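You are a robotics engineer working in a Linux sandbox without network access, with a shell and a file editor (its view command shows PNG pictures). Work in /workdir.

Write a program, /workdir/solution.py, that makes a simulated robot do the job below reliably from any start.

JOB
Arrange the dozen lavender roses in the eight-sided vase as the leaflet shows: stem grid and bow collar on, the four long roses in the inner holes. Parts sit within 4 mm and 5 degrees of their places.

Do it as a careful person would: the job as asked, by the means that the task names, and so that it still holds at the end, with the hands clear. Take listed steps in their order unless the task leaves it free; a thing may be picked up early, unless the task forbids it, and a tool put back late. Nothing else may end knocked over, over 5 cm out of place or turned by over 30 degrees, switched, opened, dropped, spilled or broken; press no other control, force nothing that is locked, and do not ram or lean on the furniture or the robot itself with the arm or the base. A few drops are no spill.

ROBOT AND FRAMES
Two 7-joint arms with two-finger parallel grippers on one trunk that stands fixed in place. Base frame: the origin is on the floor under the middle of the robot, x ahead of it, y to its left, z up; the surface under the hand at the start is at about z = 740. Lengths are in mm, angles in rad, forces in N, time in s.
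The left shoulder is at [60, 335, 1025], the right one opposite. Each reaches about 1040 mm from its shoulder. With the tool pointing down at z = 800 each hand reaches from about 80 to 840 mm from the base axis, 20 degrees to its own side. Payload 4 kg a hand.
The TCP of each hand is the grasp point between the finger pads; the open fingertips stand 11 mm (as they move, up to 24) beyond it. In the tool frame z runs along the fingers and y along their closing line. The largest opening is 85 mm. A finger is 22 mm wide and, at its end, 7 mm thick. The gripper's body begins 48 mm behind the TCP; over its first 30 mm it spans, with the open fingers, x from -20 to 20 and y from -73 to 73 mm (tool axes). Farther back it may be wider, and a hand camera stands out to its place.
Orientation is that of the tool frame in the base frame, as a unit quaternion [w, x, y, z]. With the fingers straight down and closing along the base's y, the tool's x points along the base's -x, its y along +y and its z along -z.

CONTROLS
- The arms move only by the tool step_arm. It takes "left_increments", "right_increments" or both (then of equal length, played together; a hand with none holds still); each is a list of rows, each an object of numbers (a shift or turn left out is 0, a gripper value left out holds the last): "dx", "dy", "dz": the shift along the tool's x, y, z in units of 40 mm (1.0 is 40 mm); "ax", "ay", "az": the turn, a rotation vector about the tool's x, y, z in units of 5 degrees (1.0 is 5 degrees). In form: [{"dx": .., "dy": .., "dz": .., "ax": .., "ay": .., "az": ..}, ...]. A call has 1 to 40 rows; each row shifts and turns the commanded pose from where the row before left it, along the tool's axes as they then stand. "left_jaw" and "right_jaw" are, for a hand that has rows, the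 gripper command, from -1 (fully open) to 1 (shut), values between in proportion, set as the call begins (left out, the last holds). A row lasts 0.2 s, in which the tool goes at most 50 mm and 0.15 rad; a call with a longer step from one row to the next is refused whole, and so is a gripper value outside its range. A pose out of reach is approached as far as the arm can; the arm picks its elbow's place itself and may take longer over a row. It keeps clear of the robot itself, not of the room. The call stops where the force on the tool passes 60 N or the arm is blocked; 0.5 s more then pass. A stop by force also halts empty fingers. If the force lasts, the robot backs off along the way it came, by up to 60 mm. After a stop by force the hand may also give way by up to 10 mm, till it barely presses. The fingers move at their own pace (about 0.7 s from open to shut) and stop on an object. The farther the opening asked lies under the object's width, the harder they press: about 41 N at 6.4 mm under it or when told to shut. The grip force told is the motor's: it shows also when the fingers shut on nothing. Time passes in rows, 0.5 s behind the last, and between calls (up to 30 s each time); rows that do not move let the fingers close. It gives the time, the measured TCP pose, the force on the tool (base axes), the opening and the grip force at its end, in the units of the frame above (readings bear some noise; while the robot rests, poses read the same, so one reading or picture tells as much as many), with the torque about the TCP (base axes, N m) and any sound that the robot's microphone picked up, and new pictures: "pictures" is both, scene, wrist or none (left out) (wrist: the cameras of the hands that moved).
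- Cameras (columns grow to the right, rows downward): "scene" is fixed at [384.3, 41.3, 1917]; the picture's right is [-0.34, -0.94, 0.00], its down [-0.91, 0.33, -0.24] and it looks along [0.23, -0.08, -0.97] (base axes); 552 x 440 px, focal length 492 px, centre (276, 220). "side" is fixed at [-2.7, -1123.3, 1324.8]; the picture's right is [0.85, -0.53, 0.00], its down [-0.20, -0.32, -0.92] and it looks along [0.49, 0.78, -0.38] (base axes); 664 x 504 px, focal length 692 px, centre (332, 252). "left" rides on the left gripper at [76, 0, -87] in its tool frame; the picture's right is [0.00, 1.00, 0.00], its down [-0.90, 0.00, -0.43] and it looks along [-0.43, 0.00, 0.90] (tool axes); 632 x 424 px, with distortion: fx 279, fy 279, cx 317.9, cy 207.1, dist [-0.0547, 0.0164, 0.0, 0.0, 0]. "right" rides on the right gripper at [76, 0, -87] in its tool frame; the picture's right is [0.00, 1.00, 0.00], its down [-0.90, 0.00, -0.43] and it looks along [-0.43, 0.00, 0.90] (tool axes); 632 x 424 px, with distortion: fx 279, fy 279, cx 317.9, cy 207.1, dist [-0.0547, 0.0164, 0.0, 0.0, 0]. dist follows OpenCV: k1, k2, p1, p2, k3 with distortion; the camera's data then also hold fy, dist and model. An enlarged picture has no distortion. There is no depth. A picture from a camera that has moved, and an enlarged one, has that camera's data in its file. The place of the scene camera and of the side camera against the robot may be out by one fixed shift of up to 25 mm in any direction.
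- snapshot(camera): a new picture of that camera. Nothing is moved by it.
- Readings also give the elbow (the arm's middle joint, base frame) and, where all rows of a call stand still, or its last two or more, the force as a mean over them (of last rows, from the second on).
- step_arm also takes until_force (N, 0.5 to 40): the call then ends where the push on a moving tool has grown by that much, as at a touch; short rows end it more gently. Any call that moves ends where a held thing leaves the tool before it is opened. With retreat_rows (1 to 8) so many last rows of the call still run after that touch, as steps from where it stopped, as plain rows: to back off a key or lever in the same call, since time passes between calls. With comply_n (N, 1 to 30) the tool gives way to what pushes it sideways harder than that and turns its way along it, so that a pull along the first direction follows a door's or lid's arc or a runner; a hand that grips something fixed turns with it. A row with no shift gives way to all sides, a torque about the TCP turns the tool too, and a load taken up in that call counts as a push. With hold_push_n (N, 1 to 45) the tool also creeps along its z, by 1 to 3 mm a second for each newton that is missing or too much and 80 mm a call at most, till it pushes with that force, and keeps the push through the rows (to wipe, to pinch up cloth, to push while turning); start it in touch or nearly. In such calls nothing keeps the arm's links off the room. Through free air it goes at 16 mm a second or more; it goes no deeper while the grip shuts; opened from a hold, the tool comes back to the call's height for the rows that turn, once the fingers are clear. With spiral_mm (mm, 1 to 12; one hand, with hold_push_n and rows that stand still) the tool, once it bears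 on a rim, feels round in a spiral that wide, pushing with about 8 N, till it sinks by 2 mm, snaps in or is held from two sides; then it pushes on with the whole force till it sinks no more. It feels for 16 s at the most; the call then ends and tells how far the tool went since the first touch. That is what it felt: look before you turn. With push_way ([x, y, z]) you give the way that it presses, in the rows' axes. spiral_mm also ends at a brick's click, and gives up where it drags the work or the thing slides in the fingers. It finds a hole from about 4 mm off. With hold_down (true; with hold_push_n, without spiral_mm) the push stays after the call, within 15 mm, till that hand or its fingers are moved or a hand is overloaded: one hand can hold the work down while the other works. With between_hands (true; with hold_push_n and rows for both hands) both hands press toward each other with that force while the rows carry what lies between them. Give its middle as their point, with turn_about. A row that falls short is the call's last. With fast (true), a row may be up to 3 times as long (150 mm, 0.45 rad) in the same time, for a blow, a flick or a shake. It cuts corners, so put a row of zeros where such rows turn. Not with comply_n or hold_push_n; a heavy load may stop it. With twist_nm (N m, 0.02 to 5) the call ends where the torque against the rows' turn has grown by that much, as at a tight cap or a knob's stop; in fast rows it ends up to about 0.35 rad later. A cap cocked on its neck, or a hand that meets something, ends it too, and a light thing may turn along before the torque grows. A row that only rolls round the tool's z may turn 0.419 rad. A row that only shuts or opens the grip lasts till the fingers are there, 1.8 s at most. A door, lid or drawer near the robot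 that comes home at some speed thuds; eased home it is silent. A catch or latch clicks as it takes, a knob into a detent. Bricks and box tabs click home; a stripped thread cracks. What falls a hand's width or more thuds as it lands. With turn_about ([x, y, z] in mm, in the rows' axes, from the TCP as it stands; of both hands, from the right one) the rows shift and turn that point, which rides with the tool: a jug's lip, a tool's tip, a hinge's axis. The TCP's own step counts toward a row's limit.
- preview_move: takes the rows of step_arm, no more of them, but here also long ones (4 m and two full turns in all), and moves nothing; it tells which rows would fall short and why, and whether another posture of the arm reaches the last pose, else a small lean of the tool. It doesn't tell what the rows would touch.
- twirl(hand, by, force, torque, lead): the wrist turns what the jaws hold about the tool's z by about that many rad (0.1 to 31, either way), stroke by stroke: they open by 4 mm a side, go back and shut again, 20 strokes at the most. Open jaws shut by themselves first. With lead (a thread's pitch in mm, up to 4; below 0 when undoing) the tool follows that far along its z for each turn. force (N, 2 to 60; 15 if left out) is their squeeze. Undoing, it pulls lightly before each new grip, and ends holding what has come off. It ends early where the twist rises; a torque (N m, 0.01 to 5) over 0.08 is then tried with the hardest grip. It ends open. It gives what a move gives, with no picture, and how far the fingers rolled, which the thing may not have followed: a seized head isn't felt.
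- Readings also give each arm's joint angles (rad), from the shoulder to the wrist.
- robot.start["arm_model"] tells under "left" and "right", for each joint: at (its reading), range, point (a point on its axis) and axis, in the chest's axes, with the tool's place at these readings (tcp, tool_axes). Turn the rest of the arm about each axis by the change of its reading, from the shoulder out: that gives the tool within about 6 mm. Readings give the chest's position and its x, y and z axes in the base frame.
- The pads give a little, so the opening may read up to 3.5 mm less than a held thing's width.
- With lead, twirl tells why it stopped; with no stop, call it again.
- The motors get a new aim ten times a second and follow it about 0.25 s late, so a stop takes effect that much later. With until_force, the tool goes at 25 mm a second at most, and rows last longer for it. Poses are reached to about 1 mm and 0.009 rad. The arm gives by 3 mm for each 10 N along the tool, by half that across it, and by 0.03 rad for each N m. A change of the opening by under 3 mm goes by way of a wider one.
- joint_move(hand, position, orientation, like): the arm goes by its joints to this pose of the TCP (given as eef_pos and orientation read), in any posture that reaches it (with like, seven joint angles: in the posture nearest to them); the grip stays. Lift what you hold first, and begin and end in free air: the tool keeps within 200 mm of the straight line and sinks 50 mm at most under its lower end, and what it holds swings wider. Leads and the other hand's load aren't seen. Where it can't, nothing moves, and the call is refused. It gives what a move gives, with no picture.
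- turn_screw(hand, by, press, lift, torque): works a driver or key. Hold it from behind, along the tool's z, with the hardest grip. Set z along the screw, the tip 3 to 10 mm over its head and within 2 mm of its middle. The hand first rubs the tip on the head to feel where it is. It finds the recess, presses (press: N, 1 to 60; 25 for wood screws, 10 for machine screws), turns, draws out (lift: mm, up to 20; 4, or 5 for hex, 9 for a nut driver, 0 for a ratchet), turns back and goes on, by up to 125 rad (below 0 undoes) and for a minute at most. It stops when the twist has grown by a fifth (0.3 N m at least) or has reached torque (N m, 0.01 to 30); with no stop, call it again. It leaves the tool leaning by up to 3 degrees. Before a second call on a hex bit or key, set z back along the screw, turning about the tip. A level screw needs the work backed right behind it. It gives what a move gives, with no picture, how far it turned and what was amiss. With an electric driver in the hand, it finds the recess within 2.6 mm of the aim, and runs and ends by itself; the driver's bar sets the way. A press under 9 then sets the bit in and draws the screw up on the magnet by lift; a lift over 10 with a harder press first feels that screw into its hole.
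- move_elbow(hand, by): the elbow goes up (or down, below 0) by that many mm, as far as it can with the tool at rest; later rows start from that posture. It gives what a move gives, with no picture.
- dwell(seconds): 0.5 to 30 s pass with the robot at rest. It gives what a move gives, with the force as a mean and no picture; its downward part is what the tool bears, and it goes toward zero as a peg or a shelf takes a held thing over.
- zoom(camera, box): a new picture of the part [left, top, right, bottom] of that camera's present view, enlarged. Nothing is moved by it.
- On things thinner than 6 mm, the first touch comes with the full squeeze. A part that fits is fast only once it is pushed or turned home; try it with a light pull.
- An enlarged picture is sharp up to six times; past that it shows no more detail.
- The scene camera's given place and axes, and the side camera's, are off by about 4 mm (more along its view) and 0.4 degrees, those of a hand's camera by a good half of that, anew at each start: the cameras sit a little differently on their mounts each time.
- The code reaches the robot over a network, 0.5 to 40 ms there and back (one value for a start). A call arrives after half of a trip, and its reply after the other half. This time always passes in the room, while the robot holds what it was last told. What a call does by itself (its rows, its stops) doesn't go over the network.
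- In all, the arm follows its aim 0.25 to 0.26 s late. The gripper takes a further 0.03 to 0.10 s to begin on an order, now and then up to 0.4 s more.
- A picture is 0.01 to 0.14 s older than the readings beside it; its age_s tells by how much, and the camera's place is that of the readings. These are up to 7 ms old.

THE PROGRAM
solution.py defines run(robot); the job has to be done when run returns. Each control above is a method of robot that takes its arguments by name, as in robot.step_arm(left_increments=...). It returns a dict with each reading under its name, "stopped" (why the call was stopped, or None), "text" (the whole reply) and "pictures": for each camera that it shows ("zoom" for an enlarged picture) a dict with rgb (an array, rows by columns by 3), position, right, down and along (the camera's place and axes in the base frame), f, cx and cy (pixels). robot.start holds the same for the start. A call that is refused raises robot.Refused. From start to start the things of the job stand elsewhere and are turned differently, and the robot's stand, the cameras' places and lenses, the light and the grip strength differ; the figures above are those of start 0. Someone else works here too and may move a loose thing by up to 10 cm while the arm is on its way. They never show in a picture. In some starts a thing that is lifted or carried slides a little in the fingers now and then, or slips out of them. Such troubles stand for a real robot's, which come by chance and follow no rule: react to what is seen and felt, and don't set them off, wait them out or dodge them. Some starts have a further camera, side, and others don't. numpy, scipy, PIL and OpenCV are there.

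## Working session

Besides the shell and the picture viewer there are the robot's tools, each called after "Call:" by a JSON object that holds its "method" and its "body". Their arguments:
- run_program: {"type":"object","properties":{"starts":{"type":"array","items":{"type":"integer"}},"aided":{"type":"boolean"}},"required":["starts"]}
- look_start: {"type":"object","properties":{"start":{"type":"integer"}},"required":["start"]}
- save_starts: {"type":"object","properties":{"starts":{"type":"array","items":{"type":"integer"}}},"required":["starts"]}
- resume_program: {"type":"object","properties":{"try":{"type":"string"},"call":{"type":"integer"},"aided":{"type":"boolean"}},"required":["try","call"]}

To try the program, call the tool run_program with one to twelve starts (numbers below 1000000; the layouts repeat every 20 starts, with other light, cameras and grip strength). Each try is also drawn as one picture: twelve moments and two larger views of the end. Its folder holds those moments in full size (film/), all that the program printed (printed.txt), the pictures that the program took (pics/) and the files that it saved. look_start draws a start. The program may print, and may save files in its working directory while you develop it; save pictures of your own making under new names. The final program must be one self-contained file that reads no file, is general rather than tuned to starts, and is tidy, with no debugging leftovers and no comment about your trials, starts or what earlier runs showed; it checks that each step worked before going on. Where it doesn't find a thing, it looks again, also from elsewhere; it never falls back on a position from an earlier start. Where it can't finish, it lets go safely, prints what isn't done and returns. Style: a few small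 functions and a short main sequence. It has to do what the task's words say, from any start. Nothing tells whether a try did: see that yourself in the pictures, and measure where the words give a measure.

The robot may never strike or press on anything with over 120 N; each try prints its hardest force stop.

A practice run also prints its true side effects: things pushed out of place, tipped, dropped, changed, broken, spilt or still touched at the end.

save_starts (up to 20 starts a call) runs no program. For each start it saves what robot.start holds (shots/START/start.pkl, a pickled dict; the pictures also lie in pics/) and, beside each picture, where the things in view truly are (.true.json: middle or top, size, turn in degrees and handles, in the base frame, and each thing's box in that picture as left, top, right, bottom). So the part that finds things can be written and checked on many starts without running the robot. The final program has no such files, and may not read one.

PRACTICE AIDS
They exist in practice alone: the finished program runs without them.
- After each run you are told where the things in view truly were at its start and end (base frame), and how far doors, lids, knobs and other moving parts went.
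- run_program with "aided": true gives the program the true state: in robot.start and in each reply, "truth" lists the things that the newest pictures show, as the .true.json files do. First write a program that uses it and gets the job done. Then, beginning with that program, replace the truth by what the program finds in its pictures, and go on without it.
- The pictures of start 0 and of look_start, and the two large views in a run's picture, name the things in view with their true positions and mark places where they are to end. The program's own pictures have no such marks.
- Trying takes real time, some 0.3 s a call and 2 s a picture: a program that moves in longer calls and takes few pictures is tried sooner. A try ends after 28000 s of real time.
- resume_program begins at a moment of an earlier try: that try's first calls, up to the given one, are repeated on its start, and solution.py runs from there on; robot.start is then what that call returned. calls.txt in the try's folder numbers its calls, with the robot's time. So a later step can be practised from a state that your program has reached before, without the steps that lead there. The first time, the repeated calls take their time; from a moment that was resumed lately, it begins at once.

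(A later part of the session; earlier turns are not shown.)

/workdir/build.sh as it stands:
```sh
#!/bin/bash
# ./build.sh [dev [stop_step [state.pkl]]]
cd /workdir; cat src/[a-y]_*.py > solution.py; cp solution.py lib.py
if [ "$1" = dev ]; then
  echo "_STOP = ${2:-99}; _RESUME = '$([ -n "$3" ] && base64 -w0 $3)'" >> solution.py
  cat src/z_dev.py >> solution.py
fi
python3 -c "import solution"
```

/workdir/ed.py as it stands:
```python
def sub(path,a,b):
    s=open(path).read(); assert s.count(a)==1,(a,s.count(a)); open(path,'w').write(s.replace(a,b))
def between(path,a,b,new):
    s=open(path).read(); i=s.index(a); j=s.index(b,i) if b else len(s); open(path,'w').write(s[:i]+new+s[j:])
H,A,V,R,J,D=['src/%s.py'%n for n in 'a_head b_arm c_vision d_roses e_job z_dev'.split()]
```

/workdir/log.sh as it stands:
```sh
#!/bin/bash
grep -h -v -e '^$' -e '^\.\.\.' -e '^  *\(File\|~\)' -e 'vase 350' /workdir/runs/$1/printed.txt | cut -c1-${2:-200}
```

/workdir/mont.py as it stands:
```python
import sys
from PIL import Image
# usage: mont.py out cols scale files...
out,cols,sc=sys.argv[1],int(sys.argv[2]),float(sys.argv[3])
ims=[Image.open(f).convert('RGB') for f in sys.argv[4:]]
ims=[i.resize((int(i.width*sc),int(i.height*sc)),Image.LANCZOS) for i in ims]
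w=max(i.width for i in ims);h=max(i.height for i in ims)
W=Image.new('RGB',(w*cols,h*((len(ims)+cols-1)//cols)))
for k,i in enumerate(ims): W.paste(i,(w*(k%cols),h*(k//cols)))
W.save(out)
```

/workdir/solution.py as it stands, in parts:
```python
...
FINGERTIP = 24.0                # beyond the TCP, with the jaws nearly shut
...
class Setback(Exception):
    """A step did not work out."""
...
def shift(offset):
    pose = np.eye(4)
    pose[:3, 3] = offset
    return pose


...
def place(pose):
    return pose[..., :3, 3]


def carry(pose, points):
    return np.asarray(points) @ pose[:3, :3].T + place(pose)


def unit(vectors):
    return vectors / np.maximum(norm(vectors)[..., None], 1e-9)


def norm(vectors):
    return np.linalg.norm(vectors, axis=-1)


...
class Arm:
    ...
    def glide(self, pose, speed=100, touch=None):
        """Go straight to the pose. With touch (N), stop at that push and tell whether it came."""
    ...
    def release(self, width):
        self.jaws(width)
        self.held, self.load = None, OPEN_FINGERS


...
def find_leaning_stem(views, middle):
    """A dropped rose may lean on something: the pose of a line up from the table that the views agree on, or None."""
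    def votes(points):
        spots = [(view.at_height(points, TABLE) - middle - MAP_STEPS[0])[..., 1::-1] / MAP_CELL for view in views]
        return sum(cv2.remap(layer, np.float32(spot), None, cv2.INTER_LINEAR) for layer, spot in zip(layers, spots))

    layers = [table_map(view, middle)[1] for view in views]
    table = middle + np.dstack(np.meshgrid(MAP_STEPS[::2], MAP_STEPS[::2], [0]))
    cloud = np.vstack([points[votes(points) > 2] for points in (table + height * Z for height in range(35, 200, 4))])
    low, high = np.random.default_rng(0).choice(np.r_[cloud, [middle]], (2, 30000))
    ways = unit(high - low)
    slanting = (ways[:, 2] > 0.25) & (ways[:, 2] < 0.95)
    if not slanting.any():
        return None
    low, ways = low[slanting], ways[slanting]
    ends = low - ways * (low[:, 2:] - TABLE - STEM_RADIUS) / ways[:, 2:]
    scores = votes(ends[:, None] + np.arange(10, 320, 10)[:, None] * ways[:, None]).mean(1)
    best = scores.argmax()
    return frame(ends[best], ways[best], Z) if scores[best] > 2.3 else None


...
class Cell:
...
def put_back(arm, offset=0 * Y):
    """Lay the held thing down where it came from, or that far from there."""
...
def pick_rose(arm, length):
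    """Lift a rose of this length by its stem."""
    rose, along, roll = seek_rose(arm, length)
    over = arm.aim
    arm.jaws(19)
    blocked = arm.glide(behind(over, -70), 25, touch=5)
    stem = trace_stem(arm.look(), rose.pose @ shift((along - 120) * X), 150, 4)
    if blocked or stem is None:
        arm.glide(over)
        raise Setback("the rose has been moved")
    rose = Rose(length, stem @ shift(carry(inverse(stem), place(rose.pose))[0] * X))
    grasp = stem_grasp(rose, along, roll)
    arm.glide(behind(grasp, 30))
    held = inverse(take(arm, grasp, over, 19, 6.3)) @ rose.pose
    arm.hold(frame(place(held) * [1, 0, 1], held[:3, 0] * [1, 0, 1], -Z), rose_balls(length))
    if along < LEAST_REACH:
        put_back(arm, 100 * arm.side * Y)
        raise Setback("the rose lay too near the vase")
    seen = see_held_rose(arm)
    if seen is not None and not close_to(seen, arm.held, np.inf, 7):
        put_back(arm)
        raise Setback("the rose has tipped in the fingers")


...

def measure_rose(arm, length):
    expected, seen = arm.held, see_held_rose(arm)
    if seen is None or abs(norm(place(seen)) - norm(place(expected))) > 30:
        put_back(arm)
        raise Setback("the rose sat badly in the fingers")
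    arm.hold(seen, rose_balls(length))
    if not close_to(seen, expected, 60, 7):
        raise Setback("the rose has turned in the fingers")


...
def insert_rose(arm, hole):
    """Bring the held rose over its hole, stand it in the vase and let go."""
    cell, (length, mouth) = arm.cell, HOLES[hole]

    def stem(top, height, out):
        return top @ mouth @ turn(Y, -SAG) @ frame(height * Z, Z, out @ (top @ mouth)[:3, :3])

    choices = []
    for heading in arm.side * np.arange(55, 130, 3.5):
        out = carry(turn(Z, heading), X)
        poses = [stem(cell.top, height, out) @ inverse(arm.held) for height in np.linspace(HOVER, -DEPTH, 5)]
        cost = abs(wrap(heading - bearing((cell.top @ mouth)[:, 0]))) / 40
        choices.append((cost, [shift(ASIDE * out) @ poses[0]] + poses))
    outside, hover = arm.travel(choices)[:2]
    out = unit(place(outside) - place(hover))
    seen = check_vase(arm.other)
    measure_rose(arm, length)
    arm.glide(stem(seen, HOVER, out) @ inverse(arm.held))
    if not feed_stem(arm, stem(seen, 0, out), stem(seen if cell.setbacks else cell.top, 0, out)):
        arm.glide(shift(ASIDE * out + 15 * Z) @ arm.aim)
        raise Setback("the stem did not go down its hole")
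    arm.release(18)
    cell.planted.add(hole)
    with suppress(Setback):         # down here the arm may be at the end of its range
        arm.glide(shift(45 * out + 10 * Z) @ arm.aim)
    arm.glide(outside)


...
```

```bash
cd /workdir && ./log.sh 039_start12 170 | awk '/step 14/{p=1} p' | grep -v -e see_part -e LEAN -e '^plant' | head -48; ls runs/039_start12/film | head -20
```

```text
===== 1231/656 step 14 plant_rose (5) <[450.8 -10.8 944.7] [22.6  0.   0. ]>
1244/663 seek_rose left 499.00 -> (Rose499<[100.3 131.5 743.6] [-10.6  -2.5  -0. ]> 281.00 -24)
    1249/665 glide touch False [378.9 106.1 818.4] left [ 0.3 -1.1  0.6] F [0.1 0.6 0.2] w 19.1
    1252/668 glide touch False [376.2  85.7 771.5] left [-0.5 -0.2 -0.6] F [ 0.9 -0.3  1.1] w 19.1
1256/671 take left 19 6.30 -> <[376.2  85.8 771.4] [-10.5  -2.6 156. ]>
      TRUE short(352,134,864 y-103 t88)
1256/672 see_held_rose left -> <[-400.6    0.    17.3] [  0.   -0.1 180. ]>
1260/673 !!!!! DROP at 0.26 <[403.4 165.  985.5] [ 11.3   0.4 131.9]> elev 0
    1261.1 674 step_arm heard: thud
      TRUE short(319,229,754 y129 t87)
1262/677 insert_rose SETBACK dropped
1262/677 !!!!! SETBACK dropped
1299/697 find_leaning_stem  -> None
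1322/704 seek_rose left 499.00 -> (Rose499<[114.5  74.7 743.8] [36.7 -2.5  0. ]> 305.00 12)
    1326/706 glide touch False [364.3 244.2 817. ] left [-0.2 -0.6 -1.6] F [-0.1  0.  -0.3] w 19.2
    1329/709 glide touch False [360.  254.6 768.9] left [ 0.   0.2 -0.9] F [-0.5  0.4  0.5] w 19.2
1333/712 take left 19 6.30 -> <[360.  254.7 769.1] [  36.3   -2.5 -167.8]>
      TRUE short(329,207,871 y129 t87)
1333/713 see_held_rose left -> <[-425.2   -0.   -41.4] [  0.   -8.6 180. ]>
    1339/715 glide touch False [359.2 255.  769. ] left [-0.8  0.3 -0.1] F [1.1 0.1 0.9] w 6.4
1342/717 put_back left -> None
1342/717 !!!!! SETBACK the rose has tipped in the fingers
1387/737 find_leaning_stem  -> <[418.1 303.7 743.4] [-141.6  -14.6    0. ]>
1405/743 seek_rose left 499.00 -> (Rose499<[418.1 303.7 743.4] [-141.6  -14.6    0. ]> 316.00 0)
    1410/745 glide touch False [189.5 124.3 881. ] left [-1.   0.8 -1.3] F [-0.2 -0.1  0.6] w 19.2
    1413/748 glide touch False [176.3 120.6 833.4] left [-0.5  0.1 -0.5] F [-1.   0.2  0.2] w 19.2
1417/751 take SETBACK the grasp missed
1417/751 !!!!! SETBACK the grasp missed
1454/769 find_leaning_stem  -> <[387.1 282.7 743.4] [-140.7  -15.7    0. ]>
1480/776 seek_rose left 499.00 -> (Rose499<[387.1 282.7 743.4] [-140.7  -15.7    0. ]> 281.00 0)
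    1485/778 glide touch False [190.5 122.8 877.2] left [-0.1  0.9 -1. ] F [ 0.1  0.5 -0.3] w 19.5
    1488/781 glide touch False [176.7 118.4 830.7] left [ 1.  -0.4  0.6] F [-0.2 -0.5 -0.2] w 19.5
1492/784 take SETBACK the grasp missed
1492/784 !!!!! SETBACK the grasp missed
1508/791 seek_rose left 499.00 -> (Rose499<[111.6  74.2 743.9] [36.3 -2.5  0. ]> 305.00 12)
    1513/793 glide touch False [362.4 242.8 819. ] left [-0.5  0.4  0.4] F [ 0.5 -0.3 -0.6] w 19.1
    1516/796 glide touch False [357.2 253.4 769.9] left [-0.3  0.1  0.1] F [-0.6  0.2 -0.4] w 19.1
1520/799 take left 19 6.30 -> <[357.3 253.5 769.9] [  36.3   -2.6 -167.8]>
      TRUE short(331,203,871 y129 t88)
1520/800 see_held_rose left -> <[-424.9    0.   -49.2] [  0.   -9.9 180. ]>
    1526/802 glide touch False [356.2 254.8 769.8] left [-1.1  1.3 -0.1] F [ 0.2 -0.6  0. ] w 6.3
1529/804 put_back left -> None
1529/804 !!!!! SETBACK the rose has tipped in the fingers
1569/823 find_leaning_stem  -> None
1588/830 seek_rose left 499.00 -> (Rose499<[112.   79.1 743.8] [35.9 -2.5 -0. ]> 305.00 12)
    1592/832 glide touch False [364.7 246.4 818.3] left [ 0.4  0.7 -0.3] F [ 0.1 -0.2  1. ] w 20.0
    1595/835 glide touch False [358.5 257.1 769.9] left [-0.5  0.5  0.1] F [-0.2 -0.8  0.5] w 20.0
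1599/838 take left 19 6.30 -> <[358.5 257.1 770. ] [  36.1   -2.5 -168. ]>
00_0s.png
01_55s.png
02_128s.png
03_200s.png
04_316s.png
05_600s.png
06_735s.png
07_977s.png
08_1189s.png
09_1404s.png
10_1925s.png
11_2011s.png
```

```bash
cd /workdir && ./log.sh 039_start18 170 | awk '/step 10/{p=1} p' | grep -v -e see_part -e LEAN -e '^plant' -e 'touch False' | head -24; python3 mont.py /tmp/m.png 3 0.7 runs/039_start18/pics/{826,833,836,839,841}_right.png runs/039_start18/pics/857_scene.png
```

```text
===== 979/513 step 10 plant_rose (9) <[449.1  38.9 944.8] [22.5  0.   0. ]>
1019/528 seek_rose right 499.00 -> (Rose499<[ 443.6 -393.2  742.9] [160.4  -2.6   0. ]> 176.00 24)
    1027/533 glide touch True [ 281.9 -325.2  768.9] left [ 0.   0.8 -0.3] F [-0.2  0.3  0.5] w 18.9
1030/536 take right 19 6.30 -> <[ 282.3 -326.   768.8] [ 159.9   -2.7 -156.1]>
      TRUE short(232,-265,865 y67 t88)
    WIDTH 1031.9 537 step_arm right 6.5 -> 9.2 [302.9, -382.6, 879.4]
    1035/538 glide touch True [ 294.7 -400.6  837.7] left [12.4 25.4 68.9] F [1.4 2.  0. ] w 9.6
    JAM 1035/538
1037/544 put_back right -> None
      TRUE short(228,-371,778 y52 t93)
1037/544 !!!!! SETBACK the rose lay too near the vase
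1070/560 find_leaning_stem  -> <[224.5 272.7 743.4] [ -7.6 -14.8   0. ]>
1079/563 seek_rose SETBACK the right arm finds no clear way
1079/563 !!!!! SETBACK the right arm finds no clear way
1111/578 find_leaning_stem  -> None
1131/585 seek_rose right 499.00 -> (Rose499<[ 399.6 -570.4  743.3] [135.9  -2.6   0. ]> 246.00 24)
    1138/590 glide touch True [ 241.6 -378.1  780.5] left [3.  3.  8.5] F [ 0.4 -0.3  1.1] w 18.9
1141/592 take SETBACK the grasp missed
1141/592 !!!!! SETBACK the grasp missed
1172/609 find_leaning_stem  -> <[603.6 286.6 743.4] [-167.9  -15.6    0. ]>
1183/612 seek_rose SETBACK the right arm finds no clear way
1183/612 !!!!! SETBACK the right arm finds no clear way
1193/616 seek_rose right 499.00 -> (Rose499<[ 399.6 -570.4  743.3] [135.9  -2.6   0. ]> 246.00 24)
1199/620 !!!!! SETBACK the rose has been moved
```

View /tmp/m.png

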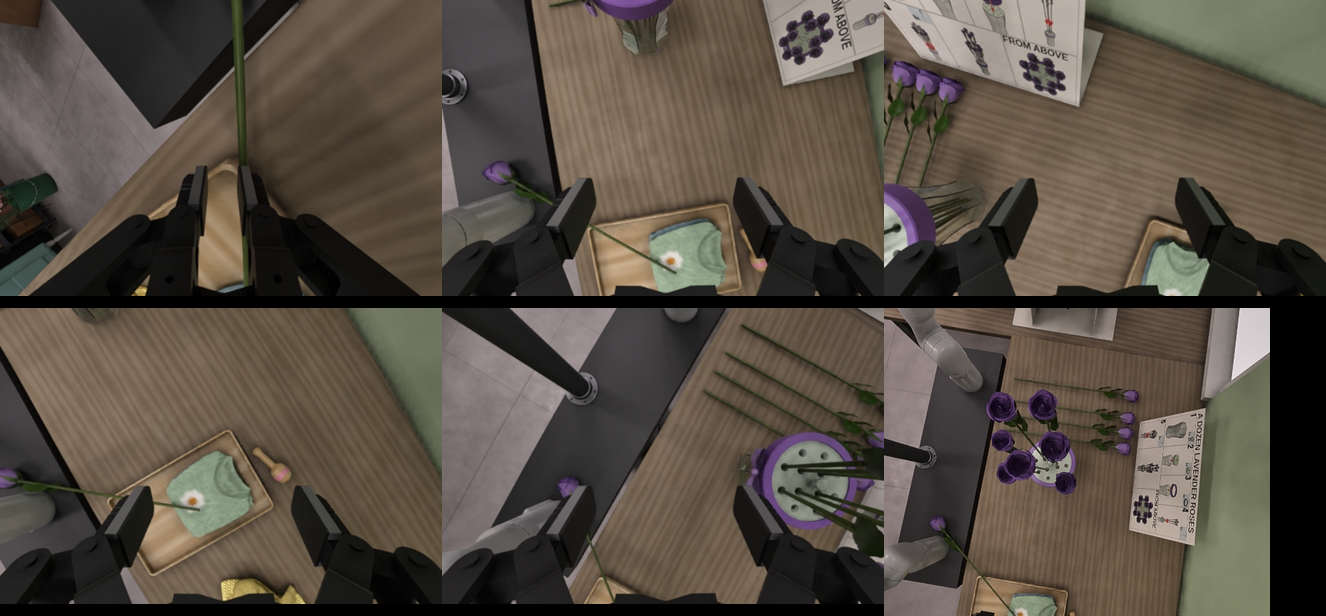

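```bash
cd /workdir && python3 - <<'EOF'
from ed import *
sub(R,"if scores[best] > 2.3 else None","if scores[best] > 3.3 else None")
sub(J,"""        put_back(arm, 100 * arm.side * Y)
        raise Setback("the rose lay too near the vase")""","""        to_free_table = place(arm.cell.top) + [60, 280 * arm.side, 0] - carry(rose.pose, 0.6 * length * X)
        put_back(arm, 100 * unit(to_free_table * [1, 1, 0]))
        raise Setback("the rose had to be drawn into the open first")""")
sub(J,"np.inf, 7):","np.inf, 7 + 2 * arm.cell.setbacks):")
sub(J,"""    arm.release(18)
""","""    depth = FINGERTIP - carry(arm.held, norm(place(arm.held)) * X)[2]       # of the stem between the fingers
    arm.release(18)
""")
sub(J,"shift(45 * out + 10 * Z)","shift((depth + 40) * out + 10 * Z)")
EOF
./build.sh && awk 'length>120' solution.py; grep -n print solution.py; wc solution.py; cat sim.py | head -60
```

```text
1184:        print("Not done: a long rose will not stand quite straight.")
1196:            print(f"{name}: {setback}")
1218:        print(f"Not done: '{step}' and what follows it; {len(cell.planted)} of {len(HOLES)} roses are in the vase.")
 1220  7380 58451 solution.py
"""kinematic dry run with fake vision: python3 sim.py first last [seed]"""
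import os; os.environ['OMP_NUM_THREADS']=os.environ['OPENBLAS_NUM_THREADS']='1'
import sys,json,time,traceback,numpy as np,lib,cv2
cv2.setNumThreads(1)
from lib import *
from mock import Mock
np.set_printoptions(precision=2,suppress=True,linewidth=200)
def truth(n): return json.load(open(f'shots/{n}/pics/000_scene.true.json'))['things']
class World(Mock):
    def __init__(s,n,seed):
        Mock.__init__(s,n); T=truth(n); r=np.random.default_rng([seed,n]); s.cell=None
        v=[t for t in T if 'vase' in t['name']][0]; s.v=np.r_[v['centre'][:2],0.]
        s.P={'vase':shift(s.v+940*Z)@turn(Z,v['yaw']),'stem grid':shift(s.v+[-158,0,782])@turn(Z,-68),'bow collar':shift(s.v+[180,0,770.4])@turn(Z,90)}
        s.R=[Rose(SHORT,shift(s.v+[-232,y*k,743.5])@turn(Y,-2.5)) for y in(118,178,238,328) for k in(1,-1)]+[Rose(LONG,shift(s.v+[496,y*k,743.5])@turn(Z,180)@turn(Y,-1.8)) for y in(283,372) for k in(1,-1)]
        if seed:
            for k,sg in(('stem grid',-1),('bow collar',1)): s.P[k]=shift([sg*r.uniform(0,50),r.uniform(-45,45),0])@s.P[k]@turn(Z,r.normal(0,8))
            s.P['vase']=shift(np.r_[r.uniform(-25,25,2)*[1.4,2],0])@s.P['vase']@turn(Z,r.uniform(-22,22)*.2)
            for R in s.R:
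                if r.random()<.3: R.pose=shift(np.r_[r.uniform(-90,90),r.uniform(-25,25),0])@R.pose
        s.hold={'left':None,'right':None}
    def step_arm(s,**k):
        st=Mock.step_arm(s,**k); st['stopped']=None
        for h in s.hold:
            if h+'_jaw' in k:
                arm=s.cell.arms[1 if h=='left' else -1]; w=(1-k[h+'_jaw'])*42.5; p=place(arm.pose)
                if w<1 and not s.hold[h]:
                    c=[(norm(p-place(s.P['stem grid'])-27*Z),'stem grid',17),(abs(norm(p-place(s.P['bow collar']))-73),'bow collar',14.3)]+[(norm(carry(inverse(R.pose),p)[1:])-20,i,6.2) for i,R in enumerate(s.R)]
                    d,o,ww=min(c,key=lambda e:e[0])
                    if d<10: w=ww; s.hold[h]=(o,inverse(arm.pose)@s.get(o))
                elif s.hold[h]: s.sync(); s.hold[h]=None
                st[h+'_gripper_width']=w
            if h+'_increments' in k and 'until_force' in k and s.hold[h] and isinstance(s.hold[h][0],int):
                s.sync()
                if place(s.R[s.hold[h][0]].pose)[2]<762: st['stopped']='as was asked'
        return st
    def joint_move(s,**k): s.st['stopped']=None; return Mock.joint_move(s,**k)
    def get(s,o): return s.P[o] if isinstance(o,str) else s.R[o].pose
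    def sync(s):
        s.cell.state=s.st
        for h,e in s.hold.items():
            if e:
                p=s.cell.arms[1 if h=='left' else -1].pose@e[1]
                if isinstance(e[0],str): s.P[e[0]]=p
                else: s.R[e[0]].pose=p
    def part(s,part):
        s.sync(); n='stem grid' if part is MOUTHS else part.name; p=s.P[n].copy()
        if n!='vase' and p[2,3]>900 and not any(e and e[0]==n for e in s.hold.values()): p[2,3]=946 if n=='stem grid' else 948.5; s.P[n]=p
        return p
class FV:
    def __init__(s,pose): s.pose=s.given=pose
def dry(a,hook=None):
    n,seed=a; W=World(n,seed); lib.match_part=match_part; c=W.cell=lib.Cell(W); log=[]
    lib.Arm.look=lambda self,*a,**k: FV(self.pose@CAMERA)
    lib.match_part=lambda v,part,near,span:(.7,W.part(part))
    lib.see_part=lambda v,part,rough,*a:(W.part(part) if part is COLLAR else nearest_turn(W.part(part),part.period,X,bearing(rough[:,0])),.9*(norm(place(rough)-place(W.part(part)))<70))
    lib.fit_part=lambda v,part,rough,*a:lib.see_part(v,part,rough)
    lib.fit_mount=lambda v,g:(np.eye(4),g[0],0)
    lib.find_roses=lambda v,m:[R for R in W.R if abs(R.pose[2,0])<.3]
    lib.trace_stem=lambda v,plane,*a:plane
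    B=[0]
```

```bash
cd /workdir && python3 - <<'EOF'
from ed import *
L="    depth = FINGERTIP - carry(arm.held, norm(place(arm.held)) * X)[2]       # of the stem between the fingers\n"
sub(J,L,"")
sub(J,"""    measure_rose(arm, length)
    arm.glide(stem(seen""","    measure_rose(arm, length)\n"+L+"    arm.glide(stem(seen")
s=open('sim.py').read()
if 'find_leaning' not in s: open('sim.py','w').write(s.replace("    lib.trace_stem=","    lib.find_leaning_stem=lambda *a:None\n    lib.trace_stem=",1))
EOF
./build.sh && awk 'length>120' solution.py; grep -n 'arm.held\|self.held' solution.py | cut -c1-140; time python3 sim.py 1,4 1 2>&1 | tail -8; python3 -m pyflakes solution.py 2>&1 | head
```

```text
149:        self.held, self.load = None, OPEN_FINGERS           # the held thing's pose and balls in the tool frame
166:        self.held, self.load = pose, carry_balls(pose, balls)
170:            self.held, self.load = None, OPEN_FINGERS
171:        return self.held is not None
363:            if self.glide(shift(mend) @ pose @ inverse(self.held), 25, touch):
365:            mend += 0.6 * (place(pose) - place(self.pose @ self.held))
375:        self.held, self.load = None, OPEN_FINGERS
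880:    expected, views = arm.held, [arm.look(), arm.other.look(place(arm.pose @ arm.held))]
890:    if not close_to(arm.held, expected, 30, 7):
898:    arm.travel([(0, [above(seat, height) @ inverse(arm.held) for height in (100, 50)])])
902:        arm.glide(above(seat, 60) @ inverse(arm.held))
917:    seat = seat_for(arm.source[1] @ arm.held)
956:            set_down(arm, COLLAR, landing(arm.source[1] @ arm.held), 4, 26)
1044:    if seen is not None and not close_to(seen, arm.held, np.inf, 7 + 2 * arm.cell.setbacks):
1052:    plane = arm.pose @ arm.held @ turn(X, 90)
1053:    stem = trace_stem(arm.other.look(carry(plane, 110 * X), 180), plane, norm(place(arm.held)), 35)
1058:    expected, seen = arm.held, see_held_rose(arm)
1077:    if touched and place(inverse(seat) @ arm.pose @ arm.held)[0] < 20 - DEPTH or not arm.holding():
1079:    arm.glide(entry @ shift(HOVER * X) @ inverse(arm.held), 50)
1093:        poses = [stem(cell.top, height, out) @ inverse(arm.held) for height in np.linspace(HOVER, -DEPTH, 5)]
1100:    depth = FINGERTIP - carry(arm.held, norm(place(arm.held)) * X)[2]       # of the stem between the fingers
1101:    arm.glide(stem(seen, HOVER, out) @ inverse(arm.held))
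1/1 [441. 143.] t=776.8 cpu=89 
4/1 [550.  90.] t=802.6 cpu=83 
python3.13: No module named pyflakes
real	1m29.931s
user	2m52.440s
sys	0m0.357s
```

```bash
cd /workdir && mkdir -p bak040 && cp src/*.py solution.py bak040/
```

```text
(no output)
```

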